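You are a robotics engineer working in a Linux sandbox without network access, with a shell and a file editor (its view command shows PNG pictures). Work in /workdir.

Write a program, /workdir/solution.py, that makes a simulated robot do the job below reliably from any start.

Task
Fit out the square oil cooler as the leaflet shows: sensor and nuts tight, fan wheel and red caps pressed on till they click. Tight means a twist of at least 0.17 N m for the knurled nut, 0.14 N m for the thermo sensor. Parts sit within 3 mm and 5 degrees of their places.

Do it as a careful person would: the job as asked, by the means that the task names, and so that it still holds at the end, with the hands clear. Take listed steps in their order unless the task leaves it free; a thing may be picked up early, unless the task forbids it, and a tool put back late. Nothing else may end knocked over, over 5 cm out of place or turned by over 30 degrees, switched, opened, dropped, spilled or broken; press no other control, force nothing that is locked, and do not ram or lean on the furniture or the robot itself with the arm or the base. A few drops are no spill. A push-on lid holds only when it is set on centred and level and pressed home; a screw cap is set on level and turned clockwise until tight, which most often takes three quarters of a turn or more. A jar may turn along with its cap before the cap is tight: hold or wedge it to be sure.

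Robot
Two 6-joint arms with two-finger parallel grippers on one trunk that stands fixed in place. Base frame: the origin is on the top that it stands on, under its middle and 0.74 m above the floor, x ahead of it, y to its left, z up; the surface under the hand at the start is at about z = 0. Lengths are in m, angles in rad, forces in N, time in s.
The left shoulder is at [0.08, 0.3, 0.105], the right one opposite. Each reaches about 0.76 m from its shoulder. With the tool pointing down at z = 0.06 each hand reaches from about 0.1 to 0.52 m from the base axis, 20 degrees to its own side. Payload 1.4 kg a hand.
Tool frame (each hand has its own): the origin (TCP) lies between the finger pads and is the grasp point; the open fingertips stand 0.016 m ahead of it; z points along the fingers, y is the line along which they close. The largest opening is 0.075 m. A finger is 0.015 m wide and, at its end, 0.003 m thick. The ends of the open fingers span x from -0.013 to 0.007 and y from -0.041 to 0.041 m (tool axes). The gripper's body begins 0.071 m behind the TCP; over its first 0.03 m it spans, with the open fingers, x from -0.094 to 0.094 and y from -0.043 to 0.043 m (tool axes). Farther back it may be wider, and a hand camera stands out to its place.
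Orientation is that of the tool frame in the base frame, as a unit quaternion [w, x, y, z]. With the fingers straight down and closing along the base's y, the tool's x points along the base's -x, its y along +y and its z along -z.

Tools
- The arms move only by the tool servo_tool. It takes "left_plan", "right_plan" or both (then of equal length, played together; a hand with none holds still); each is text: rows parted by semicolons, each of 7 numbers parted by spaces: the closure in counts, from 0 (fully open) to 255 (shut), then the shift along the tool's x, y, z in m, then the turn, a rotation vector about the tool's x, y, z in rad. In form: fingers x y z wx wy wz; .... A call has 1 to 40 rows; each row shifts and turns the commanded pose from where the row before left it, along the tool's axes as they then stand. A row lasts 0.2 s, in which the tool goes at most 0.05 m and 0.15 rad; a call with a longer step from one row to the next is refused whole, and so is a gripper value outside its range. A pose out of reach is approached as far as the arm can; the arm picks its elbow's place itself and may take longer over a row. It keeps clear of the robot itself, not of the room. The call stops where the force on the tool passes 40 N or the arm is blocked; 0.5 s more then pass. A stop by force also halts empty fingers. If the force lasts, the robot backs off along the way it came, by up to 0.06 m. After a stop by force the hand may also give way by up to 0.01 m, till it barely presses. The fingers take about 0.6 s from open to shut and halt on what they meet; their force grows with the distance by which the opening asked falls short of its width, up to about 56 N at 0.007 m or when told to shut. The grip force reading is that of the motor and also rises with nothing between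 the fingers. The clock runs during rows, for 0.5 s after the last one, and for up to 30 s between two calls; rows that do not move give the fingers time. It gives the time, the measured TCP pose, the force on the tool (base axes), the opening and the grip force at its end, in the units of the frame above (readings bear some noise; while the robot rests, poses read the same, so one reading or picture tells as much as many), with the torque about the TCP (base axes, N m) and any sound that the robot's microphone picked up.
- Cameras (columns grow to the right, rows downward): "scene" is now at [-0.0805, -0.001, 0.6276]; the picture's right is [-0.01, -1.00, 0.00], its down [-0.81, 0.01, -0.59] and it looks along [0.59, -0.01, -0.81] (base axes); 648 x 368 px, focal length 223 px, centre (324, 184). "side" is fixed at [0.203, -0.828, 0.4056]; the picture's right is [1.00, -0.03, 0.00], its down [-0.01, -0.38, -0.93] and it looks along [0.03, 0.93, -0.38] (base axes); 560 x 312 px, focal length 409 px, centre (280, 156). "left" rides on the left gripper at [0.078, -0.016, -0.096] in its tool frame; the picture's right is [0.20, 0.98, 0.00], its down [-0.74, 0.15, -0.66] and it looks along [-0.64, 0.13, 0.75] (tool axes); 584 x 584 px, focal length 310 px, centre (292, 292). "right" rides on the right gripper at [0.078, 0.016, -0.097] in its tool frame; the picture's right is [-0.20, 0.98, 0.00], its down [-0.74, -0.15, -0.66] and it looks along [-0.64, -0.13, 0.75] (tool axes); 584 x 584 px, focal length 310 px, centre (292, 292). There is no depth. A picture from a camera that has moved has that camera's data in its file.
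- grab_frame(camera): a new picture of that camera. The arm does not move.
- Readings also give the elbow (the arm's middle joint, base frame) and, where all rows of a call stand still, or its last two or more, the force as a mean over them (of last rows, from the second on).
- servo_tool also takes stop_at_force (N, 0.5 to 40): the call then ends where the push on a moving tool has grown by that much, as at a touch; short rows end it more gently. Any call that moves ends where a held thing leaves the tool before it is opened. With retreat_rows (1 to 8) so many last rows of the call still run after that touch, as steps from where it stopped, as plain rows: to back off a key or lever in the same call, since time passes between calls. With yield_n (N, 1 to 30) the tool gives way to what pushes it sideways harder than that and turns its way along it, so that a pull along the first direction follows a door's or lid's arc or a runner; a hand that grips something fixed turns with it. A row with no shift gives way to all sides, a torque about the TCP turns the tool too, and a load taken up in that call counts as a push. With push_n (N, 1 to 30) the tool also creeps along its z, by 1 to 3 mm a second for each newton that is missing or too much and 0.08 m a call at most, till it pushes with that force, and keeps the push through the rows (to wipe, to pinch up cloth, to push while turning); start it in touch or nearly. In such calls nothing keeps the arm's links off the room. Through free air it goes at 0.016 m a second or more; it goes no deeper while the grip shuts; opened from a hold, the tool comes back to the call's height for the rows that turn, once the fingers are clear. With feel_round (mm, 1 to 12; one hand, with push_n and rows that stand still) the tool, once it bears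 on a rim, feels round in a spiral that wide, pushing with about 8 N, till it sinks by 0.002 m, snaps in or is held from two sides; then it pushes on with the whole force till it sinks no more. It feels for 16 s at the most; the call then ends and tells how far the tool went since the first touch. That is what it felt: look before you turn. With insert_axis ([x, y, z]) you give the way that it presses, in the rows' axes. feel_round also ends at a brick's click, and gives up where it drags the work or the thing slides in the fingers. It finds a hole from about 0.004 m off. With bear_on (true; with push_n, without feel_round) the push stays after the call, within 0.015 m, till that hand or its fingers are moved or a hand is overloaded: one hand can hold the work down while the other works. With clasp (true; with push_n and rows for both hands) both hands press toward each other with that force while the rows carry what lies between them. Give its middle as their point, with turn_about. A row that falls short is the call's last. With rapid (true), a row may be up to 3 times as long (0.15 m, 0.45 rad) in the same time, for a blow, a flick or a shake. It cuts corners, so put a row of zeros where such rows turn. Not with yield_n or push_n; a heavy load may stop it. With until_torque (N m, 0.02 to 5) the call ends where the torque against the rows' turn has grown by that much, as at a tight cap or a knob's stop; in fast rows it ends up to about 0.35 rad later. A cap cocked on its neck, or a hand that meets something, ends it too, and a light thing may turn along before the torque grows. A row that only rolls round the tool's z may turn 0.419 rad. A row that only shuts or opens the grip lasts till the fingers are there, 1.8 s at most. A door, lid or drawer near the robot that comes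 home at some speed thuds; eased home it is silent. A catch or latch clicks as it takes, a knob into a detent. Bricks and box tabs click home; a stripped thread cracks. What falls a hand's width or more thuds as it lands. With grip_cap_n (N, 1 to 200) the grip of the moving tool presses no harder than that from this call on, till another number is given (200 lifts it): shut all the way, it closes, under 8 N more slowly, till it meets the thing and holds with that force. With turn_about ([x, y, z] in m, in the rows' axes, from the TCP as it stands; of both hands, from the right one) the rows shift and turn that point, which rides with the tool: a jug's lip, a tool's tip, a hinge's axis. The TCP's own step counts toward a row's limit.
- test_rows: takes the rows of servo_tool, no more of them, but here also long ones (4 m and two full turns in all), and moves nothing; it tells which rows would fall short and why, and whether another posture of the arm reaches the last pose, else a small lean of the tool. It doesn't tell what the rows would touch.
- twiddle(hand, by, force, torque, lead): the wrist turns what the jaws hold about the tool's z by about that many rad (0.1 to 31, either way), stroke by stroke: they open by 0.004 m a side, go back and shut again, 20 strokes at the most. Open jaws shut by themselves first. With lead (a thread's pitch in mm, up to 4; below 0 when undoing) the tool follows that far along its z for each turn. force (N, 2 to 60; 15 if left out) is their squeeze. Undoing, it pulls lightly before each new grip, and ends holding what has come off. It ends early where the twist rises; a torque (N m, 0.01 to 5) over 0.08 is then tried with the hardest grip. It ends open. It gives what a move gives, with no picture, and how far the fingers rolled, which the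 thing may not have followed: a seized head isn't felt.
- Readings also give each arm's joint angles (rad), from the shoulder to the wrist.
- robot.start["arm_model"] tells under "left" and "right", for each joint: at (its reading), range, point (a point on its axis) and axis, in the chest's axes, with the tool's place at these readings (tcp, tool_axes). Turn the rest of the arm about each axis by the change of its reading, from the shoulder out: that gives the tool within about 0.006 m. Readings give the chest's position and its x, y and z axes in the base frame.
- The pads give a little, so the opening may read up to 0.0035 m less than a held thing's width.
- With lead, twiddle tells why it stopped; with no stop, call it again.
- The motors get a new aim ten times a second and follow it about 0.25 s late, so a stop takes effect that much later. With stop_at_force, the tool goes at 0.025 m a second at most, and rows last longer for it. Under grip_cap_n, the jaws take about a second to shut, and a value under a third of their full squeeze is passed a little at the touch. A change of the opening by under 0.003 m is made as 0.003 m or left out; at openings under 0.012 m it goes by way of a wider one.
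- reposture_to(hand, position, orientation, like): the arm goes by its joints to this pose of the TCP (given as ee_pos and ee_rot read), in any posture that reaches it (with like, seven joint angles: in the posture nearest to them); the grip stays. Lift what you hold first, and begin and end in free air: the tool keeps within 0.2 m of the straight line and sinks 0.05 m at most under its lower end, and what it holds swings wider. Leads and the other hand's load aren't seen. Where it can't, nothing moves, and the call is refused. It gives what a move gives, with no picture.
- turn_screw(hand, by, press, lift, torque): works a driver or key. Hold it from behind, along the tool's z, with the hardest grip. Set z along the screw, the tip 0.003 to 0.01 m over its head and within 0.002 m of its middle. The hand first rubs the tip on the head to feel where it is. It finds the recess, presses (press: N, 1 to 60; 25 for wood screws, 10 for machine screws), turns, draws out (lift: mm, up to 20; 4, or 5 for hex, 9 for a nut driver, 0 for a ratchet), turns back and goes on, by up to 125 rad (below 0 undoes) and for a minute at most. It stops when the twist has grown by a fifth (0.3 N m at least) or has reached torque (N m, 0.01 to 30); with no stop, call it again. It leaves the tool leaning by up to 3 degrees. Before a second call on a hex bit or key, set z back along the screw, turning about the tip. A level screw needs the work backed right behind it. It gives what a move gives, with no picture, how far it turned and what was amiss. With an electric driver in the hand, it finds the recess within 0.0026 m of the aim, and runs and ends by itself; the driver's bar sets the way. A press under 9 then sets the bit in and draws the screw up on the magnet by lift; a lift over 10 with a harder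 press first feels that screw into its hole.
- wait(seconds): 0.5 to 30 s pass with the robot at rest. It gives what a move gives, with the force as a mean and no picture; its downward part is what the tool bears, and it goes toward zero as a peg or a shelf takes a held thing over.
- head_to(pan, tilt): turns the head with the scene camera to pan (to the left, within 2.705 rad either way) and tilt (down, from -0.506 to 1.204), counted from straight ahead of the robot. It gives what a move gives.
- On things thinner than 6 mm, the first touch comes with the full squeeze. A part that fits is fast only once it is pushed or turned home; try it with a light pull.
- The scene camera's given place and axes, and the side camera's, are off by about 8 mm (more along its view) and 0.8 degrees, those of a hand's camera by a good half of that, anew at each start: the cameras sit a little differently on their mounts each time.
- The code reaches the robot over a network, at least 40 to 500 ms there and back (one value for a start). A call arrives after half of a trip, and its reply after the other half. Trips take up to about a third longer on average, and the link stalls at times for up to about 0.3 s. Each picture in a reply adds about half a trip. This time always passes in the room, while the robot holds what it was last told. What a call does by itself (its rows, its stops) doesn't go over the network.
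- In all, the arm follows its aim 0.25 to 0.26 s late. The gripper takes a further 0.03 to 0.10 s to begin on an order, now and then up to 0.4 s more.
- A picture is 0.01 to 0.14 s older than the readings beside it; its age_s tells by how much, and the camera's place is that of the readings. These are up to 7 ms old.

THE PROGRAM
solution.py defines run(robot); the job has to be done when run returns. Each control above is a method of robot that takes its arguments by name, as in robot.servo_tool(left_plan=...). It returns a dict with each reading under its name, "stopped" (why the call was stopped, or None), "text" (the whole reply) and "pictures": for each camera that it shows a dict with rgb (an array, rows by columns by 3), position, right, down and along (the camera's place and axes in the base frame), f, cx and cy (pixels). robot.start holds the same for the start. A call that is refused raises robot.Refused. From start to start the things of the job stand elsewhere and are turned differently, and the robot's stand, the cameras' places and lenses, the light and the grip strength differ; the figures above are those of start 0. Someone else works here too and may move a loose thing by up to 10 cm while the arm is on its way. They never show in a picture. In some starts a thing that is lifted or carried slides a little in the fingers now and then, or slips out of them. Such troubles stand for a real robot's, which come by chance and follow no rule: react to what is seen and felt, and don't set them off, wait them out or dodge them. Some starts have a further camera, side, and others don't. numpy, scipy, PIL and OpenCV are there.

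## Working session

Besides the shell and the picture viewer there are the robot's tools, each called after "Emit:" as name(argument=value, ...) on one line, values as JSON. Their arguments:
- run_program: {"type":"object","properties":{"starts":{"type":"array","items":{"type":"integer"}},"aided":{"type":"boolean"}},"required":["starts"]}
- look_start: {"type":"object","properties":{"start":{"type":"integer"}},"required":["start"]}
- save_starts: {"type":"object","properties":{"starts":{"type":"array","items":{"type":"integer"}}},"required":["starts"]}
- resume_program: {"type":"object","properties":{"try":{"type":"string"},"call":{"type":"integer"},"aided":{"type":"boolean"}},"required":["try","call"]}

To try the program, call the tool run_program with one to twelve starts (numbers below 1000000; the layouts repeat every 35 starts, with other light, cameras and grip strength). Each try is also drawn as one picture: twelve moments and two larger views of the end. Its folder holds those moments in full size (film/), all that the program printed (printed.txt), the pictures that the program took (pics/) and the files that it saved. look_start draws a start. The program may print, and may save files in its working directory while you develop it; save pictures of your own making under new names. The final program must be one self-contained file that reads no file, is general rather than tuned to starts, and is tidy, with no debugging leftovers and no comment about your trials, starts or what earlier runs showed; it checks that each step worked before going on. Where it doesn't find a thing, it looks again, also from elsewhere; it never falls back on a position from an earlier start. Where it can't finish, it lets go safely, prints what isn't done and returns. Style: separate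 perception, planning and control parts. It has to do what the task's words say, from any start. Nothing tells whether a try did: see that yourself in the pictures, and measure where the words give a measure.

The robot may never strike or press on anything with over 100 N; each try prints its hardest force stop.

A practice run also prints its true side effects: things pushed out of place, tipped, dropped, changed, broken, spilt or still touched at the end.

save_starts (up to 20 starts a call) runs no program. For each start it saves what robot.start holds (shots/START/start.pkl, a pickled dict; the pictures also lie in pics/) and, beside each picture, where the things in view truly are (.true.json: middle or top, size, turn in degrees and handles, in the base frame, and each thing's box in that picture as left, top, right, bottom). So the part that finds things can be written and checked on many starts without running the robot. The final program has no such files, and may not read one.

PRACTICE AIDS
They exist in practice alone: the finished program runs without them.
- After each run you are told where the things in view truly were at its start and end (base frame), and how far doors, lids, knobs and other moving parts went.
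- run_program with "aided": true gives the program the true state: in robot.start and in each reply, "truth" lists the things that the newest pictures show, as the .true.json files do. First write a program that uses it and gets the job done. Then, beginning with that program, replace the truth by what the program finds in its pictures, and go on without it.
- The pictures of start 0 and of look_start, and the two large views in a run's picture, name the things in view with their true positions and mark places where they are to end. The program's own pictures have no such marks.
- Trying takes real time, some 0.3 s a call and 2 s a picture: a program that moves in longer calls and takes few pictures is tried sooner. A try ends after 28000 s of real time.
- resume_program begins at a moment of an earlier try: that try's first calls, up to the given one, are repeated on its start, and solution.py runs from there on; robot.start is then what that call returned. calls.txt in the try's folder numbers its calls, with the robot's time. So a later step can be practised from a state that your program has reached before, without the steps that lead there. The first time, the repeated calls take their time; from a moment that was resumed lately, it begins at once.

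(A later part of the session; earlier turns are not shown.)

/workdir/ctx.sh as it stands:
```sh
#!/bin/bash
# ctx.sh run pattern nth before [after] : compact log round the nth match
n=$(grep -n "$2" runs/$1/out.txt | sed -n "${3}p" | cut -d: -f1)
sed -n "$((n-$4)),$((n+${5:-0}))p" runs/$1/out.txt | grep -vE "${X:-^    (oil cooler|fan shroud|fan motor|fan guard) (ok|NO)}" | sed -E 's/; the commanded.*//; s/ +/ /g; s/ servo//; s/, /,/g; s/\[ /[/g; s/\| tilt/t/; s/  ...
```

Emit:
run_program(starts=[54,65,66,67,69,26,28,15,17,18,20,21], aided=true)

```text
start 54: the program ran to its end; ended at 1296 s after 636 calls; force stops 0; side effects: none; picture: runs/024_start54/film.png
truly, at the start (base frame, m): square oil cooler middle [0.262, 0.325, 0.069], turned 104.0 degrees; fan shroud middle [0.286, 0.609, 0.03], turned -101.0 degrees; fan motor middle [0.461, 0.448, 0.02], turned -82.0 degrees; fan guard middle [0.203, -0.006, 0.009], turned 150.0 degrees; rubber spacer middle [0.342, 0.076, 0.006], turned 35.0 degrees; rubber spacer middle [0.466, 0.147, 0.006], turned 54.0 degrees; rubber spacer middle [0.394, -0.151, 0.006], turned 36.0 degrees; rubber spacer middle [0.485, -0.111, 0.006], turned 127.0 degrees; fan wheel middle [0.489, 0.631, 0.012], turned -145.0 degrees; knurled nut middle [0.341, 0.125, 0.008], turned -180.0 degrees; knurled nut middle [0.534, 0.025, 0.008], turned 73.0 degrees; knurled nut middle [0.357, -0.08, 0.008], turned 161.0 degrees; knurled nut middle [0.482, 0.075, 0.008], turned -161.0 degrees; port cap middle [0.461, 0.344, 0.008], turned -68.0 degrees; port cap middle [0.48, 0.27, 0.008], turned 33.0 degrees; thermo sensor middle [0.591, 0.022, 0.018], turned -140.0 degrees
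truly, at the end (base frame, m): square oil cooler middle [0.262, 0.325, 0.069], turned 105.0 degrees; fan shroud middle [0.262, 0.325, 0.087], turned -165.0 degrees; fan motor middle [0.262, 0.326, 0.081], turned -96.0 degrees; fan guard middle [0.262, 0.326, 0.125], turned -165.0 degrees; rubber spacer middle [0.174, 0.377, 0.051], turned 149.0 degrees; rubber spacer middle [0.21, 0.238, 0.051], turned 68.0 degrees; rubber spacer middle [0.35, 0.274, 0.051], turned 100.0 degrees; fan wheel middle [0.262, 0.327, 0.101], turned -170.0 degrees; knurled nut middle [0.174, 0.377, 0.129], turned 166.0 degrees; knurled nut middle [0.35, 0.274, 0.129], turned 132.0 degrees; knurled nut middle [0.313, 0.413, 0.129], turned -161.0 degrees; knurled nut middle [0.21, 0.238, 0.129], turned 146.0 degrees; port cap middle [0.272, 0.446, 0.059], turned -32.0 degrees; port cap middle [0.329, 0.225, 0.059], turned 77.0 degrees; thermo sensor middle [0.194, 0.426, 0.065], turned 4.0 degrees; scrap tray middle [0.3, -0.21, 0.013], turned -90.0 degrees
Setback: the knurled nut does not lie as it seemed to.
The oil cooler is fitted out.
calls 636 views 112 real s 3204

start 65: the program ran to its end; ended at 1304 s after 629 calls; force stops 0; side effects: none; picture: runs/024_start65/film.png
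truly, at the start (base frame, m): square oil cooler middle [0.262, 0.298, 0.069], turned 101.0 degrees; fan shroud middle [0.189, 0.584, 0.03], turned 145.0 degrees; fan motor middle [0.498, 0.451, 0.02], turned -108.0 degrees; fan guard middle [0.268, -0.039, 0.009], turned 172.0 degrees; rubber spacer middle [0.473, 0.06, 0.006], turned 8.0 degrees; rubber spacer middle [0.571, -0.022, 0.006], turned 46.0 degrees; rubber spacer middle [0.507, 0.23, 0.006], turned -59.0 degrees; rubber spacer middle [0.509, 0.184, 0.006], turned 148.0 degrees; fan wheel middle [0.578, 0.656, 0.012], turned 114.0 degrees; knurled nut middle [0.245, 0.101, 0.008], turned -179.0 degrees; knurled nut middle [0.416, 0.459, 0.008], turned 15.0 degrees; knurled nut middle [0.395, 0.004, 0.008], turned 68.0 degrees; knurled nut middle [0.443, 0.01, 0.008], turned 131.0 degrees; port cap middle [0.411, 0.132, 0.008], turned -15.0 degrees; port cap middle [0.453, 0.385, 0.008], turned -164.0 degrees; thermo sensor middle [0.454, 0.247, 0.018], turned -115.0 degrees
truly, at the end (base frame, m): square oil cooler middle [0.263, 0.298, 0.069], turned 101.0 degrees; fan shroud middle [0.262, 0.298, 0.087], turned 101.0 degrees; fan motor middle [0.261, 0.298, 0.081], turned -105.0 degrees; fan guard middle [0.263, 0.298, 0.125], turned -169.0 degrees; rubber spacer middle [0.319, 0.383, 0.051], turned 63.0 degrees; rubber spacer middle [0.347, 0.241, 0.051], turned 167.0 degrees; rubber spacer middle [0.179, 0.356, 0.051], turned 40.0 degrees; rubber spacer middle [0.206, 0.214, 0.051], turned 165.0 degrees; fan wheel middle [0.262, 0.298, 0.101], turned 83.0 degrees; knurled nut middle [0.178, 0.355, 0.129], turned 148.0 degrees; knurled nut middle [0.206, 0.214, 0.129], turned -94.0 degrees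; knurled nut middle [0.319, 0.383, 0.129], turned 86.0 degrees; knurled nut middle [0.347, 0.242, 0.129], turned 127.0 degrees; port cap middle [0.28, 0.418, 0.059], turned 46.0 degrees; port cap middle [0.324, 0.194, 0.059], turned 165.0 degrees; thermo sensor middle [0.202, 0.403, 0.065], turned -49.0 degrees
Setback: the thermo sensor slipped out of the fingers.
Setback: the fan shroud slipped out of the fingers.
Setback: the fan motor slipped out of the fingers.
The oil cooler is fitted out.
calls 629 views 117 real s 3136

start 66: the program ran to its end; ended at 1455 s after 688 calls; force stops 0; side effects: none; picture: runs/024_start66/film.png
truly, at the start (base frame, m): square oil cooler middle [0.227, 0.149, 0.069], turned -95.0 degrees; fan shroud middle [0.269, 0.459, 0.03], turned -175.0 degrees; fan motor middle [0.479, 0.367, 0.02], turned 62.0 degrees; fan guard middle [0.305, -0.105, 0.009], turned -98.0 degrees; rubber spacer middle [0.436, -0.112, 0.006], turned -82.0 degrees; rubber spacer middle [0.475, -0.202, 0.006], turned 80.0 degrees; rubber spacer middle [0.366, -0.278, 0.006], turned -70.0 degrees; rubber spacer middle [0.532, -0.248, 0.006], turned 100.0 degrees; fan wheel middle [0.533, 0.492, 0.012], turned 94.0 degrees; knurled nut middle [0.539, -0.202, 0.008], turned -111.0 degrees; knurled nut middle [0.48, -0.059, 0.008], turned -37.0 degrees; knurled nut middle [0.207, -0.243, 0.008], turned 172.0 degrees; knurled nut middle [0.589, -0.169, 0.008], turned -43.0 degrees; port cap middle [0.399, 0.055, 0.008], turned 177.0 degrees; port cap middle [0.495, 0.185, 0.008], turned -161.0 degrees; thermo sensor middle [0.476, 0.131, 0.018], turned 153.0 degrees
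truly, at the end (base frame, m): square oil cooler middle [0.227, 0.149, 0.069], turned -95.0 degrees; fan shroud middle [0.228, 0.148, 0.087], turned 85.0 degrees; fan motor middle [0.227, 0.148, 0.081], turned 7.0 degrees; fan guard middle [0.227, 0.149, 0.125], turned -95.0 degrees; rubber spacer middle [0.162, 0.227, 0.051], turned 4.0 degrees; rubber spacer middle [0.15, 0.083, 0.051], turned 145.0 degrees; rubber spacer middle [0.292, 0.071, 0.051], turned 63.0 degrees; fan wheel middle [0.228, 0.147, 0.101], turned 27.0 degrees; knurled nut middle [0.305, 0.214, 0.129], turned -85.0 degrees; knurled nut middle [0.162, 0.227, 0.129], turned -88.0 degrees; knurled nut middle [0.149, 0.083, 0.129], turned -161.0 degrees; knurled nut middle [0.292, 0.071, 0.129], turned -35.0 degrees; port cap middle [0.197, 0.266, 0.059], turned -159.0 degrees; port cap middle [0.177, 0.038, 0.059], turned -156.0 degrees; thermo sensor middle [0.257, 0.032, 0.065], turned 156.0 degrees; scrap tray middle [0.3, -0.36, 0.013], turned -90.0 degrees
Setback: the arm would go no farther.
Setback: the knurled nut slipped out of the fingers.
Setback: the knurled nut needs another grip.
Setback: the fingers did not get hold of the knurled nut.
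The oil cooler is fitted out.
calls 688 views 121 real s 3380

start 67: the program ran to its end; ended at 1342 s after 653 calls; force stops 0; side effects: none; picture: runs/024_start67/film.png
truly, at the start (base frame, m): square oil cooler middle [0.307, 0.143, 0.069], turned -90.0 degrees; fan shroud middle [0.238, 0.392, 0.03], turned 6.0 degrees; fan motor middle [0.459, 0.242, 0.02], turned -133.0 degrees; fan guard middle [0.185, -0.122, 0.009], turned -99.0 degrees; rubber spacer middle [0.503, -0.192, 0.006], turned -156.0 degrees; rubber spacer middle [0.305, -0.143, 0.006], turned 6.0 degrees; rubber spacer middle [0.445, -0.089, 0.006], turned -176.0 degrees; rubber spacer middle [0.597, -0.181, 0.006], turned -174.0 degrees; fan wheel middle [0.468, 0.455, 0.012], turned 82.0 degrees; knurled nut middle [0.455, -0.212, 0.008], turned -159.0 degrees; knurled nut middle [0.357, -0.166, 0.008], turned 72.0 degrees; knurled nut middle [0.412, -0.257, 0.008], turned -4.0 degrees; knurled nut middle [0.502, -0.104, 0.008], turned 44.0 degrees; port cap middle [0.454, 0.097, 0.008], turned -99.0 degrees; port cap middle [0.495, 0.334, 0.008], turned -102.0 degrees; thermo sensor middle [0.476, 0.166, 0.018], turned 57.0 degrees
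truly, at the end (base frame, m): square oil cooler middle [0.307, 0.143, 0.069], turned -90.0 degrees; fan shroud middle [0.308, 0.143, 0.087], turned -90.0 degrees; fan motor middle [0.308, 0.144, 0.081], turned -143.0 degrees; fan guard middle [0.307, 0.144, 0.125], turned -90.0 degrees; rubber spacer middle [0.379, 0.216, 0.051], turned -36.0 degrees; rubber spacer middle [0.235, 0.215, 0.051], turned 38.0 degrees; rubber spacer middle [0.236, 0.072, 0.051], turned -93.0 degrees; rubber spacer middle [0.38, 0.072, 0.051], turned -84.0 degrees; fan wheel middle [0.308, 0.143, 0.101], turned 32.0 degrees; knurled nut middle [0.379, 0.216, 0.129], turned -70.0 degrees; knurled nut middle [0.235, 0.215, 0.129], turned 120.0 degrees; knurled nut middle [0.38, 0.072, 0.129], turned 55.0 degrees; knurled nut middle [0.236, 0.071, 0.129], turned 76.0 degrees; port cap middle [0.268, 0.029, 0.059], turned -119.0 degrees; port cap middle [0.267, 0.257, 0.06], turned -172.0 degrees; thermo sensor middle [0.348, 0.03, 0.065], turned -139.0 degrees
Setback: the thermo sensor does not lie as it seemed to.
Setback: the knurled nut slipped out of the fingers.
The oil cooler is fitted out.
calls 653 views 118 real s 3079

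start 69: the program ran to its end; ended at 1561 s after 692 calls; force stops 0; side effects: none; picture: runs/024_start69/film.png
truly, at the start (base frame, m): square oil cooler middle [0.261, 0.199, 0.069], turned -98.0 degrees; fan shroud middle [0.288, 0.508, 0.03], turned 58.0 degrees; fan motor middle [0.476, 0.159, 0.02], turned 160.0 degrees; fan guard middle [0.231, -0.063, 0.009], turned 79.0 degrees; rubber spacer middle [0.567, -0.129, 0.006], turned 9.0 degrees; rubber spacer middle [0.381, -0.056, 0.006], turned 27.0 degrees; rubber spacer middle [0.349, -0.21, 0.006], turned -145.0 degrees; rubber spacer middle [0.365, -0.004, 0.006], turned 14.0 degrees; fan wheel middle [0.565, 0.536, 0.012], turned -128.0 degrees; knurled nut middle [0.448, -0.121, 0.008], turned -8.0 degrees; knurled nut middle [0.639, -0.097, 0.008], turned -177.0 degrees; knurled nut middle [0.497, -0.072, 0.008], turned -20.0 degrees; knurled nut middle [0.456, 0.03, 0.008], turned -141.0 degrees; port cap middle [0.489, 0.239, 0.008], turned 122.0 degrees; port cap middle [0.413, 0.194, 0.008], turned -177.0 degrees; thermo sensor middle [0.497, -0.021, 0.018], turned 91.0 degrees
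truly, at the end (base frame, m): square oil cooler middle [0.261, 0.199, 0.069], turned -98.0 degrees; fan shroud middle [0.262, 0.198, 0.087], turned -8.0 degrees; fan motor middle [0.262, 0.198, 0.081], turned -168.0 degrees; fan guard middle [0.262, 0.198, 0.125], turned 82.0 degrees; rubber spacer middle [0.181, 0.138, 0.051], turned 28.0 degrees; rubber spacer middle [0.323, 0.118, 0.051], turned -158.0 degrees; rubber spacer middle [0.2, 0.28, 0.051], turned 68.0 degrees; fan wheel middle [0.261, 0.199, 0.101], turned -162.0 degrees; knurled nut middle [0.18, 0.138, 0.129], turned 12.0 degrees; knurled nut middle [0.323, 0.118, 0.129], turned -138.0 degrees; knurled nut middle [0.343, 0.26, 0.129], turned 41.0 degrees; knurled nut middle [0.2, 0.28, 0.129], turned 155.0 degrees; port cap middle [0.206, 0.092, 0.059], turned 144.0 degrees; port cap middle [0.238, 0.317, 0.059], turned -146.0 degrees; thermo sensor middle [0.285, 0.08, 0.065], turned 53.0 degrees; scrap tray middle [0.3, -0.31, 0.013], turned -90.0 degrees
Setback: the thermo sensor needs another grip.
Setback: the arm would go no farther.
Setback: the rubber spacer does not lie as it seemed to.
The oil cooler is fitted out.
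calls 692 views 126 real s 3565

start 26: the program ran to its end; ended at 1403 s after 677 calls; force stops 0; side effects: none; picture: runs/024_start26/film.png
truly, at the start (base frame, m): square oil cooler middle [0.244, 0.529, 0.069], turned -179.0 degrees; fan shroud middle [0.192, 0.779, 0.03], turned -77.0 degrees; fan motor middle [0.461, 0.655, 0.02], turned -106.0 degrees; fan guard middle [0.262, 0.171, 0.009], turned 91.0 degrees; rubber spacer middle [0.492, 0.561, 0.006], turned -111.0 degrees; rubber spacer middle [0.47, 0.473, 0.006], turned 108.0 degrees; rubber spacer middle [0.343, 0.294, 0.006], turned 125.0 degrees; rubber spacer middle [0.613, 0.134, 0.006], turned -144.0 degrees; fan wheel middle [0.62, 0.821, 0.012], turned 7.0 degrees; knurled nut middle [0.416, 0.142, 0.008], turned -105.0 degrees; knurled nut middle [0.458, 0.285, 0.008], turned 180.0 degrees; knurled nut middle [0.405, 0.288, 0.008], turned -121.0 degrees; knurled nut middle [0.478, 0.165, 0.008], turned 112.0 degrees; port cap middle [0.457, 0.738, 0.008], turned -23.0 degrees; port cap middle [0.458, 0.388, 0.008], turned -32.0 degrees; thermo sensor middle [0.393, 0.384, 0.018], turned -135.0 degrees
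truly, at the end (base frame, m): square oil cooler middle [0.244, 0.529, 0.069], turned -179.0 degrees; fan shroud middle [0.243, 0.528, 0.087], turned -89.0 degrees; fan motor middle [0.243, 0.528, 0.081], turned -26.0 degrees; fan guard middle [0.243, 0.528, 0.125], turned -179.0 degrees; rubber spacer middle [0.317, 0.459, 0.051], turned 119.0 degrees; rubber spacer middle [0.173, 0.456, 0.051], turned 167.0 degrees; fan wheel middle [0.243, 0.527, 0.101], turned -21.0 degrees; knurled nut middle [0.317, 0.458, 0.129], turned -106.0 degrees; knurled nut middle [0.171, 0.6, 0.129], turned -165.0 degrees; knurled nut middle [0.173, 0.456, 0.129], turned -124.0 degrees; knurled nut middle [0.315, 0.602, 0.129], turned 129.0 degrees; port cap middle [0.357, 0.571, 0.059], turned 68.0 degrees; port cap middle [0.129, 0.567, 0.059], turned 69.0 degrees; thermo sensor middle [0.13, 0.488, 0.065], turned -89.0 degrees; leaflet middle [0.599, -0.15, 0.133], turned -90.0 degrees; scrap tray middle [0.3, -0.01, 0.013], turned -90.0 degrees
Setback: the rubber spacer does not lie as it seemed to.
Setback: the rubber spacer does not lie as it seemed to.
The oil cooler is fitted out.
calls 677 views 125 real s 3402

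start 28: the program ran to its end; ended at 1277 s after 620 calls; force stops 0; side effects: none; picture: runs/024_start28/film.png
truly, at the start (base frame, m): square oil cooler middle [0.276, 0.296, 0.069], turned -84.0 degrees; fan shroud middle [0.171, 0.552, 0.03], turned 5.0 degrees; fan motor middle [0.428, 0.433, 0.02], turned 144.0 degrees; fan guard middle [0.214, 0.017, 0.009], turned 137.0 degrees; rubber spacer middle [0.433, 0.237, 0.006], turned 4.0 degrees; rubber spacer middle [0.488, 0.187, 0.006], turned -129.0 degrees; rubber spacer middle [0.41, 0.095, 0.006], turned -117.0 degrees; rubber spacer middle [0.451, 0.031, 0.006], turned -12.0 degrees; fan wheel middle [0.563, 0.643, 0.012], turned 22.0 degrees; knurled nut middle [0.4, 0.047, 0.008], turned -96.0 degrees; knurled nut middle [0.465, -0.017, 0.008], turned 108.0 degrees; knurled nut middle [0.448, -0.119, 0.008], turned 112.0 degrees; knurled nut middle [0.696, 0.039, 0.008], turned 176.0 degrees; port cap middle [0.492, 0.295, 0.008], turned 53.0 degrees; port cap middle [0.366, 0.507, 0.008], turned -103.0 degrees; thermo sensor middle [0.496, 0.074, 0.018], turned -174.0 degrees
truly, at the end (base frame, m): square oil cooler middle [0.276, 0.296, 0.069], turned -84.0 degrees; fan shroud middle [0.276, 0.295, 0.087], turned -84.0 degrees; fan motor middle [0.275, 0.296, 0.081], turned 140.0 degrees; fan guard middle [0.276, 0.296, 0.125], turned -174.0 degrees; rubber spacer middle [0.197, 0.36, 0.051], turned 81.0 degrees; rubber spacer middle [0.341, 0.375, 0.051], turned -72.0 degrees; rubber spacer middle [0.355, 0.232, 0.051], turned 14.0 degrees; fan wheel middle [0.275, 0.295, 0.101], turned -14.0 degrees; knurled nut middle [0.197, 0.36, 0.129], turned -90.0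 degrees; knurled nut middle [0.212, 0.216, 0.129], turned 64.0 degrees; knurled nut middle [0.34, 0.375, 0.129], turned -168.0 degrees; knurled nut middle [0.356, 0.232, 0.129], turned -160.0 degrees; port cap middle [0.249, 0.178, 0.059], turned 89.0 degrees; port cap middle [0.225, 0.405, 0.059], turned -97.0 degrees; thermo sensor middle [0.328, 0.186, 0.065], turned -68.0 degrees; scrap tray middle [0.3, -0.21, 0.013], turned -90.0 degrees
The oil cooler is fitted out.
calls 620 views 111 real s 3141

start 15: the program ran to its end; ended at 863 s after 426 calls; force stops 0; side effects: fan pad3 is still touched; picture: runs/024_start15/film.png
truly, at the start (base frame, m): square oil cooler middle [0.297, 0.187, 0.069], turned -90.0 degrees; fan shroud middle [0.242, 0.457, 0.03], turned 160.0 degrees; fan motor middle [0.484, 0.411, 0.02], turned -151.0 degrees; fan guard middle [0.174, -0.07, 0.009], turned -173.0 degrees; rubber spacer middle [0.328, -0.062, 0.006], turned -54.0 degrees; rubber spacer middle [0.479, 0.24, 0.006], turned -101.0 degrees; rubber spacer middle [0.51, -0.203, 0.006], turned -17.0 degrees; rubber spacer middle [0.563, -0.06, 0.006], turned -61.0 degrees; fan wheel middle [0.512, 0.541, 0.012], turned -93.0 degrees; knurled nut middle [0.379, -0.02, 0.008], turned 17.0 degrees; knurled nut middle [0.42, 0.257, 0.008], turned 122.0 degrees; knurled nut middle [0.594, -0.129, 0.008], turned 119.0 degrees; knurled nut middle [0.479, -0.108, 0.008], turned 9.0 degrees; port cap middle [0.499, 0.284, 0.008], turned 99.0 degrees; port cap middle [0.441, 0.188, 0.008], turned -13.0 degrees; thermo sensor middle [0.466, -0.157, 0.018], turned 42.0 degrees
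truly, at the end (base frame, m): square oil cooler middle [0.297, 0.187, 0.069], turned -90.0 degrees; fan shroud middle [0.242, 0.457, 0.03], turned 160.0 degrees; fan motor middle [0.484, 0.411, 0.02], turned -151.0 degrees; fan guard middle [0.174, -0.07, 0.009], turned -173.0 degrees; rubber spacer middle [0.225, 0.115, 0.051], turned -42.0 degrees; rubber spacer middle [0.224, 0.259, 0.051], turned 90.0 degrees; rubber spacer middle [0.51, -0.203, 0.006], turned -17.0 degrees; rubber spacer middle [0.371, 0.26, 0.164], turned 114.0 degrees; fan wheel middle [0.512, 0.541, 0.012], turned -93.0 degrees; knurled nut middle [0.382, -0.023, 0.008], turned 26.0 degrees; knurled nut middle [0.42, 0.257, 0.008], turned 121.0 degrees; knurled nut middle [0.594, -0.129, 0.008], turned 119.0 degrees; knurled nut middle [0.479, -0.108, 0.008], turned 9.0 degrees; port cap middle [0.257, 0.073, 0.059], turned 24.0 degrees; port cap middle [0.257, 0.301, 0.059], turned -76.0 degrees; thermo sensor middle [0.337, 0.073, 0.069], turned 10.0 degrees
Setback: the thermo sensor slipped out of the fingers.
Setback: the port cap slipped out of the fingers.
Setback: the port cap slipped out of the fingers.
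Setback: the rubber spacer slipped out of the fingers.
Setback: the rubber spacer slipped out of the fingers.
Setback: the rubber spacer does not lie as it seemed to.
Setback: a pose is out of the arm's reach.
Setback: the rubber spacer does not go on.
Setback: there is no way to set the part down.
Setback: there is no way to set the part down.
Setback: there is no way to set the part down.
Setback: there is no way to set the part down.
Setback: there is no way to set the part down.
GAVE UP rubber spacer
Setback: there is no way to set the part down.
Setback: there is no way to set the part down.
Setback: there is no way to set the part down.
Setback: there is no way to set the part down.
Setback: there is no way to set the part down.
Setback: there is no way to set the part down.
Not fitted: rubber spacer, rubber spacer, fan shroud, fan motor, fan wheel, fan guard, knurled nut, knurled nut, knurled nut, knurled nut
Setback: there is no way to set the part down.
Setback: there is no way to set the part down.
Setback: there is no way to set the part down.
Setback: there is no way to set the part down.
Setback: there is no way to set the part down.
Setback: there is no way to set the part down.
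The hands are not clear.
calls 426 views 97 real s 1177

start 17: the program ran to its end; ended at 1748 s after 811 calls; force stops 0; side effects: none; picture: runs/024_start17/film.png
truly, at the start (base frame, m): square oil cooler middle [0.279, 0.194, 0.069], turned -93.0 degrees; fan shroud middle [0.341, 0.529, 0.03], turned -81.0 degrees; fan motor middle [0.285, 0.387, 0.02], turned 113.0 degrees; fan guard middle [0.276, -0.06, 0.009], turned 180.0 degrees; rubber spacer middle [0.492, 0.196, 0.006], turned -8.0 degrees; rubber spacer middle [0.473, -0.079, 0.006], turned 28.0 degrees; rubber spacer middle [0.483, -0.168, 0.006], turned -177.0 degrees; rubber spacer middle [0.423, -0.19, 0.006], turned -94.0 degrees; fan wheel middle [0.57, 0.555, 0.012], turned -105.0 degrees; knurled nut middle [0.499, 0.001, 0.008], turned -73.0 degrees; knurled nut middle [0.392, -0.249, 0.008], turned 97.0 degrees; knurled nut middle [0.603, -0.199, 0.008], turned -16.0 degrees; knurled nut middle [0.531, -0.087, 0.008], turned -20.0 degrees; port cap middle [0.449, 0.312, 0.008], turned -174.0 degrees; port cap middle [0.456, 0.252, 0.008], turned 147.0 degrees; thermo sensor middle [0.457, 0.144, 0.018], turned -4.0 degrees
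truly, at the end (base frame, m): square oil cooler middle [0.279, 0.194, 0.069], turned -93.0 degrees; fan shroud middle [0.278, 0.193, 0.087], turned 177.0 degrees; fan motor middle [0.278, 0.192, 0.081], turned 60.0 degrees; fan guard middle [0.279, 0.194, 0.126], turned 177.0 degrees; rubber spacer middle [0.21, 0.269, 0.051], turned -68.0 degrees; rubber spacer middle [0.204, 0.125, 0.051], turned 81.0 degrees; rubber spacer middle [0.347, 0.119, 0.051], turned -86.0 degrees; fan wheel middle [0.277, 0.193, 0.101], turned -127.0 degrees; knurled nut middle [0.21, 0.269, 0.135], turned -27.0 degrees; knurled nut middle [0.354, 0.262, 0.135], turned 89.0 degrees; knurled nut middle [0.347, 0.118, 0.135], turned -37.0 degrees; knurled nut middle [0.204, 0.125, 0.135], turned 49.0 degrees; port cap middle [0.244, 0.309, 0.059], turned 129.0 degrees; port cap middle [0.234, 0.082, 0.059], turned 36.0 degrees; thermo sensor middle [0.314, 0.078, 0.069], turned 48.0 degrees; scrap tray middle [0.3, -0.31, 0.013], turned -90.0 degrees
Setback: the thermo sensor slipped out of the fingers.
Setback: the port cap slipped out of the fingers.
Setback: the port cap slipped out of the fingers.
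Setback: the rubber spacer slipped out of the fingers.
Setback: the rubber spacer slipped out of the fingers.
Setback: the rubber spacer does not lie as it seemed to.
Setback: the rubber spacer slipped out of the fingers.
Setback: the knurled nut slipped out of the fingers.
Setback: the knurled nut slipped out of the fingers.
Setback: the knurled nut slipped out of the fingers.
Setback: the knurled nut slipped out of the fingers.
The oil cooler is fitted out.
calls 811 views 187 real s 2644

start 18: the program ran to its end; ended at 2850 s after 1412 calls; force stops 0; side effects: fan shroud is still touched; picture: runs/024_start18/film.png
truly, at the start (base frame, m): square oil cooler middle [0.335, 0.089, 0.069], turned 101.0 degrees; fan shroud middle [0.248, 0.408, 0.03], turned 32.0 degrees; fan motor middle [0.484, 0.29, 0.02], turned 35.0 degrees; fan guard middle [0.254, -0.165, 0.009], turned -94.0 degrees; rubber spacer middle [0.409, -0.144, 0.006], turned -102.0 degrees; rubber spacer middle [0.463, -0.25, 0.006], turned 113.0 degrees; rubber spacer middle [0.541, -0.255, 0.006], turned 77.0 degrees; rubber spacer middle [0.358, -0.28, 0.006], turned 133.0 degrees; fan wheel middle [0.506, 0.448, 0.012], turned 62.0 degrees; knurled nut middle [0.489, -0.09, 0.008], turned 117.0 degrees; knurled nut middle [0.393, -0.196, 0.008], turned 51.0 degrees; knurled nut middle [0.466, -0.315, 0.008], turned 23.0 degrees; knurled nut middle [0.411, -0.281, 0.008], turned -131.0 degrees; port cap middle [0.488, 0.096, 0.008], turned -67.0 degrees; port cap middle [0.494, -0.017, 0.008], turned 106.0 degrees; thermo sensor middle [0.498, -0.192, 0.018], turned 20.0 degrees
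truly, at the end (base frame, m): square oil cooler middle [0.335, 0.089, 0.069], turned 101.0 degrees; fan shroud middle [0.328, 0.094, 0.185], turned -79.0 degrees; fan motor middle [0.484, 0.29, 0.02], turned 35.0 degrees; fan guard middle [0.254, -0.165, 0.009], turned -94.0 degrees; rubber spacer middle [0.251, 0.146, 0.051], turned -9.0 degrees; rubber spacer middle [0.195, 0.041, 0.006], turned -83.0 degrees; rubber spacer middle [0.419, 0.032, 0.051], turned -51.0 degrees; rubber spacer middle [0.392, 0.173, 0.051], turned 124.0 degrees; fan wheel middle [0.506, 0.448, 0.012], turned 62.0 degrees; knurled nut middle [0.489, -0.09, 0.008], turned 117.0 degrees; knurled nut middle [0.393, -0.196, 0.008], turned 51.0 degrees; knurled nut middle [0.466, -0.315, 0.008], turned 23.0 degrees; knurled nut middle [0.411, -0.281, 0.008], turned -131.0 degrees; port cap middle [0.353, 0.517, 0.008], turned 75.0 degrees; port cap middle [0.164, -0.002, 0.008], turned -154.0 degrees; thermo sensor middle [0.274, 0.194, 0.069], turned 122.0 degrees
Setback: the thermo sensor slipped out of the fingers.
Setback: the port cap slipped out of the fingers.
Setback: the port cap does not lie as it seemed to.
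Setback: the port cap does not lie as it seemed to.
Setback: the port cap does not lie as it seemed to.
Setback: the port cap does not lie as it seemed to.
Setback: the port cap does not lie as it seemed to.
Setback: the port cap does not lie as it seemed to.
GAVE UP port cap
Setback: the port cap slipped out of the fingers.
Setback: there is no free way for the arm.
Setback: the port cap does not lie as it seemed to.
Setback: the port cap does not lie as it seemed to.
Setback: the port cap does not lie as it seemed to.
Setback: the port cap does not lie as it seemed to.
Setback: the port cap does not lie as it seemed to.
Setback: the port cap does not go on.
Setback: the port cap does not go on.
Setback: the port cap does not go on.
Setback: the port cap does not go on.
Setback: the port cap does not go on.
Setback: the port cap does not go on.
Setback: the port cap does not go on.
Setback: the port cap does not go on.
Setback: the port cap does not go on.
Setback: the port cap does not go on.
Setback: the port cap does not go on.
Setback: the port cap does not go on.
Setback: the port cap does not go on.
Setback: the port cap does not go on.
Setback: the port cap does not go on.
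GAVE UP port cap
Setback: the rubber spacer slipped out of the fingers.
Setback: the rubber spacer slipped out of the fingers.
Setback: the rubber spacer does not lie as it seemed to.
Setback: the rubber spacer does not lie as it seemed to.
Setback: the rubber spacer does not lie as it seemed to.
Setback: the rubber spacer does not lie as it seemed to.
Setback: the rubber spacer slipped out of the fingers.
Setback: the rubber spacer does not lie as it seemed to.
Setback: the arm would go no farther.
Setback: the arm would go no farther.
Setback: the arm would go no farther.
Setback: the arm would go no farther.
Setback: the arm would go no farther.
Setback: the arm would go no farther.
GAVE UP rubber spacer
Setback: the rubber spacer slipped out of the fingers.
DEV CAP
calls 1412 views 291 real s 4303

start 20: the program ran to its end; ended at 1566 s after 650 calls; force stops 0; side effects: fan guard was dropped, not set down; fan motor was dropped, not set down; fan shroud was dropped, not set down; fan wheel was dropped, not set down; picture: runs/024_start20/film.png
truly, at the start (base frame, m): square oil cooler middle [0.234, 0.113, 0.069], turned 104.0 degrees; fan shroud middle [0.282, 0.397, 0.03], turned -19.0 degrees; fan motor middle [0.461, 0.203, 0.02], turned 162.0 degrees; fan guard middle [0.267, -0.159, 0.009], turned 171.0 degrees; rubber spacer middle [0.473, -0.164, 0.006], turned -169.0 degrees; rubber spacer middle [0.387, -0.279, 0.006], turned 33.0 degrees; rubber spacer middle [0.419, 0.11, 0.006], turned -107.0 degrees; rubber spacer middle [0.544, -0.3, 0.006], turned -150.0 degrees; fan wheel middle [0.514, 0.435, 0.012], turned -168.0 degrees; knurled nut middle [0.447, -0.242, 0.008], turned 179.0 degrees; knurled nut middle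 [0.444, -0.043, 0.008], turned 8.0 degrees; knurled nut middle [0.443, -0.35, 0.008], turned -42.0 degrees; knurled nut middle [0.508, -0.25, 0.008], turned 3.0 degrees; port cap middle [0.4, 0.193, 0.008], turned -75.0 degrees; port cap middle [0.451, 0.009, 0.008], turned 150.0 degrees; thermo sensor middle [0.448, -0.115, 0.018], turned 144.0 degrees
truly, at the end (base frame, m): square oil cooler middle [0.233, 0.114, 0.069], turned 104.0 degrees; fan shroud middle [0.233, 0.113, 0.087], turned -76.0 degrees; fan motor middle [0.233, 0.114, 0.081], turned 160.0 degrees; fan guard middle [0.281, -0.091, 0.034], turned 179.0 degrees; rubber spacer middle [0.285, 0.202, 0.051], turned -149.0 degrees; rubber spacer middle [0.181, 0.027, 0.051], turned 109.0 degrees; rubber spacer middle [0.146, 0.167, 0.051], turned -123.0 degrees; rubber spacer middle [0.321, 0.062, 0.051], turned 123.0 degrees; fan wheel middle [0.234, 0.114, 0.101], turned 87.0 degrees; knurled nut middle [0.447, -0.242, 0.008], turned 179.0 degrees; knurled nut middle [0.444, -0.043, 0.008], turned 8.0 degrees; knurled nut middle [0.443, -0.35, 0.008], turned -42.0 degrees; knurled nut middle [0.508, -0.25, 0.008], turned 3.0 degrees; port cap middle [0.245, 0.234, 0.059], turned -122.0 degrees; port cap middle [0.3, 0.013, 0.059], turned 153.0 degrees; thermo sensor middle [0.167, 0.215, 0.069], turned 115.0 degrees
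Setback: the thermo sensor slipped out of the fingers.
Setback: the fan shroud slipped out of the fingers.
Setback: the fan shroud slipped out of the fingers.
Setback: the fan motor slipped out of the fingers.
Setback: the fan wheel slipped out of the fingers.
Setback: the fan guard slipped out of the fingers.
Setback: the fan guard is not to be found.
Setback: the fan guard is not to be found.
Setback: the fan guard is not to be found.
Setback: the fan guard is not to be found.
Setback: the fan guard is not to be found.
Setback: the fan guard is not to be found.
Not fitted: fan guard, knurled nut, knurled nut, knurled nut, knurled nut
calls 650 views 185 real s 2352

start 21: the program ran to its end; ended at 1958 s after 530 calls; force stops 0; side effects: none; picture: runs/024_start21/film.png
truly, at the start (base frame, m): square oil cooler middle [0.293, 0.092, 0.069], turned -80.0 degrees; fan shroud middle [0.234, 0.375, 0.03], turned 120.0 degrees; fan motor middle [0.456, 0.219, 0.02], turned -64.0 degrees; fan guard middle [0.358, -0.176, 0.009], turned -89.0 degrees; rubber spacer middle [0.472, -0.028, 0.006], turned -69.0 degrees; rubber spacer middle [0.473, -0.122, 0.006], turned 163.0 degrees; rubber spacer middle [0.621, -0.191, 0.006], turned -15.0 degrees; rubber spacer middle [0.444, 0.024, 0.006], turned 144.0 degrees; fan wheel middle [0.563, 0.43, 0.012], turned 115.0 degrees; knurled nut middle [0.356, -0.318, 0.008], turned 153.0 degrees; knurled nut middle [0.449, -0.294, 0.008], turned 109.0 degrees; knurled nut middle [0.479, -0.227, 0.008], turned 109.0 degrees; knurled nut middle [0.669, -0.23, 0.008], turned 140.0 degrees; port cap middle [0.446, 0.123, 0.008], turned -2.0 degrees; port cap middle [0.499, 0.096, 0.008], turned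 143.0 degrees; thermo sensor middle [0.544, -0.22, 0.018], turned -94.0 degrees
truly, at the end (base frame, m): square oil cooler middle [0.293, 0.092, 0.069], turned -80.0 degrees; fan shroud middle [0.294, 0.092, 0.087], turned 100.0 degrees; fan motor middle [0.325, 0.062, 0.088], turned -101.0 degrees; fan guard middle [0.358, -0.176, 0.009], turned -89.0 degrees; rubber spacer middle [0.235, 0.009, 0.051], turned -166.0 degrees; rubber spacer middle [0.21, 0.15, 0.051], turned 154.0 degrees; fan wheel middle [0.563, 0.43, 0.012], turned 115.0 degrees; knurled nut middle [0.356, -0.318, 0.008], turned 153.0 degrees; knurled nut middle [0.449, -0.294, 0.008], turned 109.0 degrees; knurled nut middle [0.479, -0.227, 0.008], turned 109.0 degrees; knurled nut middle [0.669, -0.23, 0.008], turned 140.0 degrees; port cap middle [0.234, 0.198, 0.059], turned -17.0 degrees; port cap middle [0.274, -0.027, 0.06], turned 154.0 degrees; thermo sensor middle [0.352, -0.013, 0.069], turned 89.0 degrees; scrap tray middle [0.3, -0.41, 0.013], turned -90.0 degrees; burnt insulator middle [0.42, -0.41, 0.016], turned 90.0 degrees
Setback: the thermo sensor slipped out of the fingers.
Setback: the fan shroud slipped out of the fingers.
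Setback: the fan motor slipped out of the fingers.
Setback: the fan motor is not to be found.
Setback: the fan motor is not to be found.
Setback: the fan motor is not to be found.
Setback: the fan motor is not to be found.
Setback: the fan motor is not to be found.
Setback: the fan motor is not to be found.
Not fitted: fan motor, fan wheel, fan guard, knurled nut, knurled nut, knurled nut, knurled nut
calls 530 views 158 real s 2869
```

```bash
cd /workdir
W=190 ./ctx.sh 024_start15 "out of the arm" 1 32 22
```

```text
EXAMINE rubber spacer (379.5 -12.6 5.3 t -0.3 -0.4 yaw 0.0)
#343 l 25 p [332. -57.7 73.7] F [1.1,-1.6,-0.9] w 74.7 0.1 
#344 view 85 scrap tray NO 0.43 0.34 sur 0.7 d[0. 0. 0.] (307.5 -298.8 -0.0 t -0.0 -0.0 yaw 92.1) 
 FALLFIND rubber spacer (365.6 -14.0 4.1 t 0.3 -1.8 yaw 0.0) [366. -14. 10.] T2 True true [372. -13.] z[16. 28.] tilt 0 yaw -38.0 cpu 1.7
TAKE rubber spacer (365.6 -14.0 4.1 t 0.3 -1.8 yaw 0.0) real 947 cpu 143
PLAN left score 0.77 lean 10 seat [-72. 72. 45.] cpu 0.6
#345 l 25 p [350.9 -35. 70.6] F [-0.3,0.1,2.4] w 35.5 0.2 
#346 view 86 rubber spacer ok 0.84 1.00 sur 4.9 d[13.3 1. 6.6] (376.5 -12.3 6.8 t 0.2 -1.3 yaw -0.0) true [372. -13.] z[16. 28.] tilt 0
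#347 l 4 p [361.5 -32.8 54.2] F [-2.2,1.2,0.5] w 35.5 0.2  lag [-1.9 0.2 -0.7]
#348 view 87 rubber spacer ok 0.80 1.00 sur 3.2 d[-1.6 0.2 2.5] (374.8 -11.5 7.8 t -0.0 -1.5 yaw -0.0) true [372. -13.] z[16. 28.] tilt 0
#349 l 2 p [360.4 -32.7 46.6] F [2.1,-2.0,0.0] w 35.5 0.1  lag [-0.9 0.3 -2.8]
#350 l 3 p [361.5 -34.1 43.3] F [2.3,-1.8,0.4] w 35.5 0.1  lag [0.5 -1.3 -1.7]
#351 l 1 p [361.7 -33.7 43.2] F [1.1,0.3,0.4] w 35.5 0.0  lag [0.8 -0.9 -1.6]
#352 l 1 p [361.2 -32.6 42. ] F [0.8,-0.6,-0.1] w 35.5 0.0  lag [0.3 0.1 -2.5]
#353 l 1 p [361. -32.5 42. ] F [3.1,-4.3,0.7] w 35.5 0.0  lag [0.2 0.2 -2.4]
#354 l 1 {G 20} p [360.7 -31.5 41.2] F [-0.8,1.5,0.2] w 18.9 16.1 
#355 l 3 p [360.6 -30.5 74.1] F [-0.9,0.4,-1.0] w 18.9 16.3 
PLAN left score 0.78 lean 10 seat [-72. 72. 45.] cpu 0.0
#356 l 16 p [367.2 260.2 184.3] F [3.2,-0.5,2.0] w 18.9 16.7 
#357 view 88 rubber spacer ok 0.72 0.77 sur 4.4 d[3.3 -2. 4.9] (370.3 262.1 161.9 t -22.6 3.1 yaw 41.0) true [368. 259.] z[160. 180.] tilt 23
PRINT Setback: a pose is out of the arm's reach.
#358 r 1 p [291.6 -299.9 273. ] F [-0.1,0.5,0.9] w 35.9 0.1 
PLAN left score 0.63 lean 13 seat [-72. 72. 45.] cpu 0.0
#359 l 24 p [369.7 268. 189.4] F [2.4,-0.3,1.5] w 18.9 16.4 
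#360 view 89 rubber spacer ok 0.69 0.77 sur 1.1 d[0.2 -0.4 0.8] (365.0 263.9 159.9 t -0.5 -0.3 yaw 161.4) true [368. 258.] z[162. 175.] tilt 1
#361 l 3 p [372.2 268.1 180.4] F [0.7,-0.8,1.4] w 18.9 16.5  lag [1.7 0.6 2.6]
#362 l 3 p [371.1 267.4 174.9] F [2.0,0.1,2.4] w 18.9 16.2  lag [0.4 0. 2.4]
#363 view 90 rubber spacer ok 0.65 0.77 sur 0.2 d[0. -0.1 0.1] (366.3 263.6 146.0 t -0.6 -0.2 yaw 161.1) true [369. 258.] z[148. 161.] tilt 1
#364 l 3 p [370.4 267.3 169.7] F [1.0,-0.4,1.4] w 18.9 16.7  lag [-0.2 -0.3 1. ]
#365 l 7 p [370. 267.5 162.4] F [0.9,-0.2,2.2] w 18.9 16.4  lag [-0.6 -0. 2.2]
#366 l 1 p [369.1 271.2 160.9] F [3.0,-2.3,0.8] w 18.9 16.3  lag [1.8 -5.3 0.9]
#367 l 2 p [371.2 263.4 157.3] F [-5.5,2.0,-0.6] w 18.9 16.6  lag [-3. 5.2 -3. ]
SLACK 5.8
```

```bash
cd /workdir && W=175 ./ctx.sh 024_start18 "does not lie" 1 14 26 | cut -c1-175; echo ......; W=175 ./ctx.sh 024_start18 "no free way" 1 14 14
```

```text
 rubber spacer ok 0.75 1.00 sur 0.6 d[-0.1 -0. 0.1] (462.1 -250.2 -0.0 t -0.0 0.0 yaw 0.0) true [463. -250.] z[0. 12.] tilt 0
 rubber spacer ok 0.87 1.00 sur 0.4 d[-0. 0. -0.] (407.7 -143.9 -0.0 t -0.0 0.0 yaw -0.1) true [409. -144.] z[0. 12.] tilt 0
 rubber spacer ok 0.66 0.72 sur 0.3 d[-0. 0. 0.1] (540.8 -255.6 0.0 t -0.0 0.0 yaw 0.0) true [541. -255.] z[0. 12.] tilt 0
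 FALLFIND port cap (457.3 -20.1 15.5 t -0.6 -0.9 yaw 109.5) [457. -20. 8.] T179 True true [458. -21.] z[0. 16.] tilt 180 yaw -53.0 cpu 1.2
TAKE port cap (457.3 -20.1 15.5 t -0.6 -0.9 yaw 109.5) real 379 cpu 65
TOW port cap (457.3 -20.1 15.5 t -0.6 -0.9 yaw 109.5)
#117 r 19 p [293.2 -298.4 272.3] F [2.7,1.3,2.7] w 74.7 0.2 
#118 l 24 p [444.8 -25.7 73.3] F [1.0,-1.2,0.5] w 42.3 0.0 
#119 view 33 port cap NO 0.19 0.49 sur 2.0 d[-0. 0. 0.] (457.3 -20.1 15.5 t -0.6 -0.9 yaw 109.5) true [458. -21.] z[0. 16.] tilt 180
 port cap ok 0.65 0.93 sur 0.9 d[1.5 -2.4 1.7] (493.2 -16.9 0.0 t -0.0 -0.0 yaw -0.0) true [494. -17.] z[0. 16.] tilt 0
 knurled nut ok 0.72 1.00 sur 1.1 d[-0.6 -0.1 0.7] (487.8 -89.7 0.0 t 0.0 0.0 yaw 0.5) true [489. -90.] z[0. 16.] tilt 0
 rubber spacer ok 0.88 0.30 sur 0.6 d[-0.5 0.1 0.1] (407.8 -144.0 -0.0 t -0.0 0.0 yaw -0.1) true [409. -144.] z[0. 12.] tilt 0
 FALLFIND port cap none true [458. -21.] z[0. 16.] tilt 180 yaw -53.0 cpu 0.2
PRINT Setback: the port cap does not lie as it seemed to.
#120 l 1 p [444.7 -25.7 73.2] F [1.1,-0.4,2.1] w 42.3 0.1 
#121 l 5 p [444.6 -24.7 116.7] F [-6.6,6.0,-2.7] w 42.3 0.1  lag [0.2 0.8 3.7]
#122 r 1 p [293. -298.6 272. ] F [0.7,1.7,2.5] w 74.7 0.0 
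LOOK_ABOUT ['port cap']
#123 l 18 p [290.6 298.7 272.6] F [1.2,-0.3,1.8] w 42.3 0.0 
#124 r 19 p [362.5 -85.6 138.6] F [1.3,0.5,2.5] w 74.7 0.0 
#125 view 34 leaflet ok 0.80 0.31 sur 0.8 d[-0.2 1.4 1.2] (548.3 103.1 -0.0 t 0.0 -0.0 yaw 0.0) 
 fan wheel ok 0.70 0.92 sur 2.5 d[0.5 -0.8 -0.1] (504.3 448.7 -0.1 t -0.0 -0.0 yaw 22.0) true [506. 448.] z[0. 24.] tilt 0
 port cap ok 0.87 1.00 sur 1.7 d[-0.2 0.8 0. ] (493.1 -16.7 0.0 t -0.0 -0.0 yaw -0.0) true [494. -17.] z[0. 16.] tilt 0
 knurled nut ok 0.81 1.00 sur 0.8 d[-0. 0.2 0. ] (487.8 -89.5 0.0 t 0.0 0.0 yaw 0.5) true [489. -90.] z[0. 16.] tilt 0
 rubber spacer ok 0.81 0.52 sur 0.7 d[-0. 0.3 -0. ] (407.7 -143.9 -0.0 t -0.0 0.0 yaw -0.1) true [409. -144.] z[0. 12.] tilt 0
 FALLFIND port cap (458.0 -19.1 14.6 t -2.6 0.9 yaw -36.3) [458. -19. 7.] T177 True true [458. -21.] z[0. 16.] tilt 180 yaw -53.0 cpu 1.6
EXAMINE port cap (458.0 -19.1 14.6 t -2.6 0.9 yaw -36.3)
#126 r 39 p [454.1 -47.6 73.1] F [-1.1,-0.2,1.0] w 74.7 0.0 
#127 view 35 port cap ok 0.91 1.00 sur 1.1 d[0.3 -0.2 0.1] (493.3 -16.7 0.0 t -0.0 -0.0 yaw -0.0) true [494. -17.] z[0. 16.] tilt 0
 knurled nut ok 0.76 0.56 sur 0.4 d[-0.1 0. 0. ] (391.9 -196.3 -0.0 t -0.0 0.0 yaw 0.4) true [393. -196.] z[0. 16.] tilt 0
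 knurled nut ok 0.60 1.00 sur 0.5 d[0. 0. 0.4] (464.9 -315.5 -0.0 t -0.0 -0.0 yaw -0.1) true [466. -315.] z[0. 16.] tilt 0
 knurled nut ok 0.81 1.00 sur 0.5 d[-0. -0. 0.1] (409.8 -280.9 0.0 t -0.0 -0.0 yaw -0.4) true [411. -281.] z[0. 16.] tilt 0
 knurled nut ok 0.77 1.00 sur 0.5 d[0. -0. -0.] (487.9 -89.5 0.0 t 0.0 0.0 yaw 0.5) true [489. -90.] z[0. 16.] tilt 0
......
 port cap ok 0.89 0.89 sur 2.0 d[0.6 0.9 0.1] (214.0 -26.4 25.4 t 0.3 -12.5 yaw -48.9) true [215. -29.] z[23. 46.] tilt 168
#209 r 4 p [201.2 -28.7 29.3] F [-1.6,-4.6,-0.9] w 24.4 27.2  lag [1.4 0. 1. ]
#210 r 3 p [201. -29.2 21.5] F [-0.9,0.2,2.8] w 24.4 26.4  lag [1.1 -0.8 0.7]
#211 r 1 p [201. -29.2 21.7] F [-0.8,-0.8,2.0] w 24.4 27.0  lag [0.9 -0.9 0.2]
#212 r 1 p [201. -29.3 21.6] F [-0.9,0.5,0.6] w 35.4 0.0 
#213 r 3 p [201.3 -28.5 39.6] F [-0.5,2.8,-1.6] w 35.4 0.0 
#214 view 58 port cap ok 0.89 1.00 sur 1.2 d[1.5 -0.6 -0.5] (214.8 -32.7 -0.0 t -0.0 0.0 yaw -49.8) true [215. -32.] z[0. 16.] tilt 180
EXAMINE port cap (457.5 -20.8 -0.3 t 1.0 0.1 yaw -0.0)
PRINT Setback: there is no free way for the arm.
#215 l 1 p [288.8 299.8 271.6] F [1.1,0.1,0.2] w 42.3 0.0 
#216 r 2 p [201.8 -28. 41.8] F [0.3,-0.3,-1.4] w 36.1 0.1 
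#217 r 1 p [201.7 -28.6 46.9] F [0.2,0.0,-1.7] w 36.1 0.1  lag [-0.2 -0.5 -4.9]
LOOK_ABOUT ['port cap']
#218 r 34 p [459.8 -108.5 146.8] F [2.8,1.6,2.8] w 36.1 0.1 
#219 view 59 leaflet ok 0.97 0.33 sur 0.9 d[1.6 -1.3 0.3] (549.3 102.0 0.0 t 0.0 -0.0 yaw -0.1) 
 knurled nut ok 0.75 0.97 sur 1.3 d[0. 0.2 0.2] (392.2 -196.5 -0.0 t 0.0 0.0 yaw 0.4) true [393. -196.] z[0. 16.] tilt 0
 knurled nut ok 0.78 1.00 sur 0.6 d[0.2 -0.5 -0.9] (488.3 -89.9 0.0 t 0.0 -0.0 yaw 0.5) true [489. -90.] z[0. 16.] tilt 0
 rubber spacer ok 0.88 1.00 sur 0.3 d[0.1 0. -0.1] (462.5 -250.5 0.0 t -0.0 -0.0 yaw 0.0) true [463. -250.] z[0. 12.] tilt 0
 rubber spacer ok 0.83 1.00 sur 0.6 d[0. -0.1 -0. ] (408.2 -144.1 0.0 t -0.0 -0.0 yaw -0.1) true [409. -144.] z[0. 12.] tilt 0
 rubber spacer ok 0.85 1.00 sur 0.4 d[0. 0. -0.1] (541.1 -256.1 0.1 t -0.0 0.0 yaw 0.0) true [541. -255.] z[0. 12.] tilt 0
 FALLFIND port cap (457.9 -20.5 15.5 t -1.7 0.5 yaw -32.0) [458. -20. 8.] T178 True true [458. -21.] z[0. 16.] tilt 180 yaw -53.0 cpu 0.9
```

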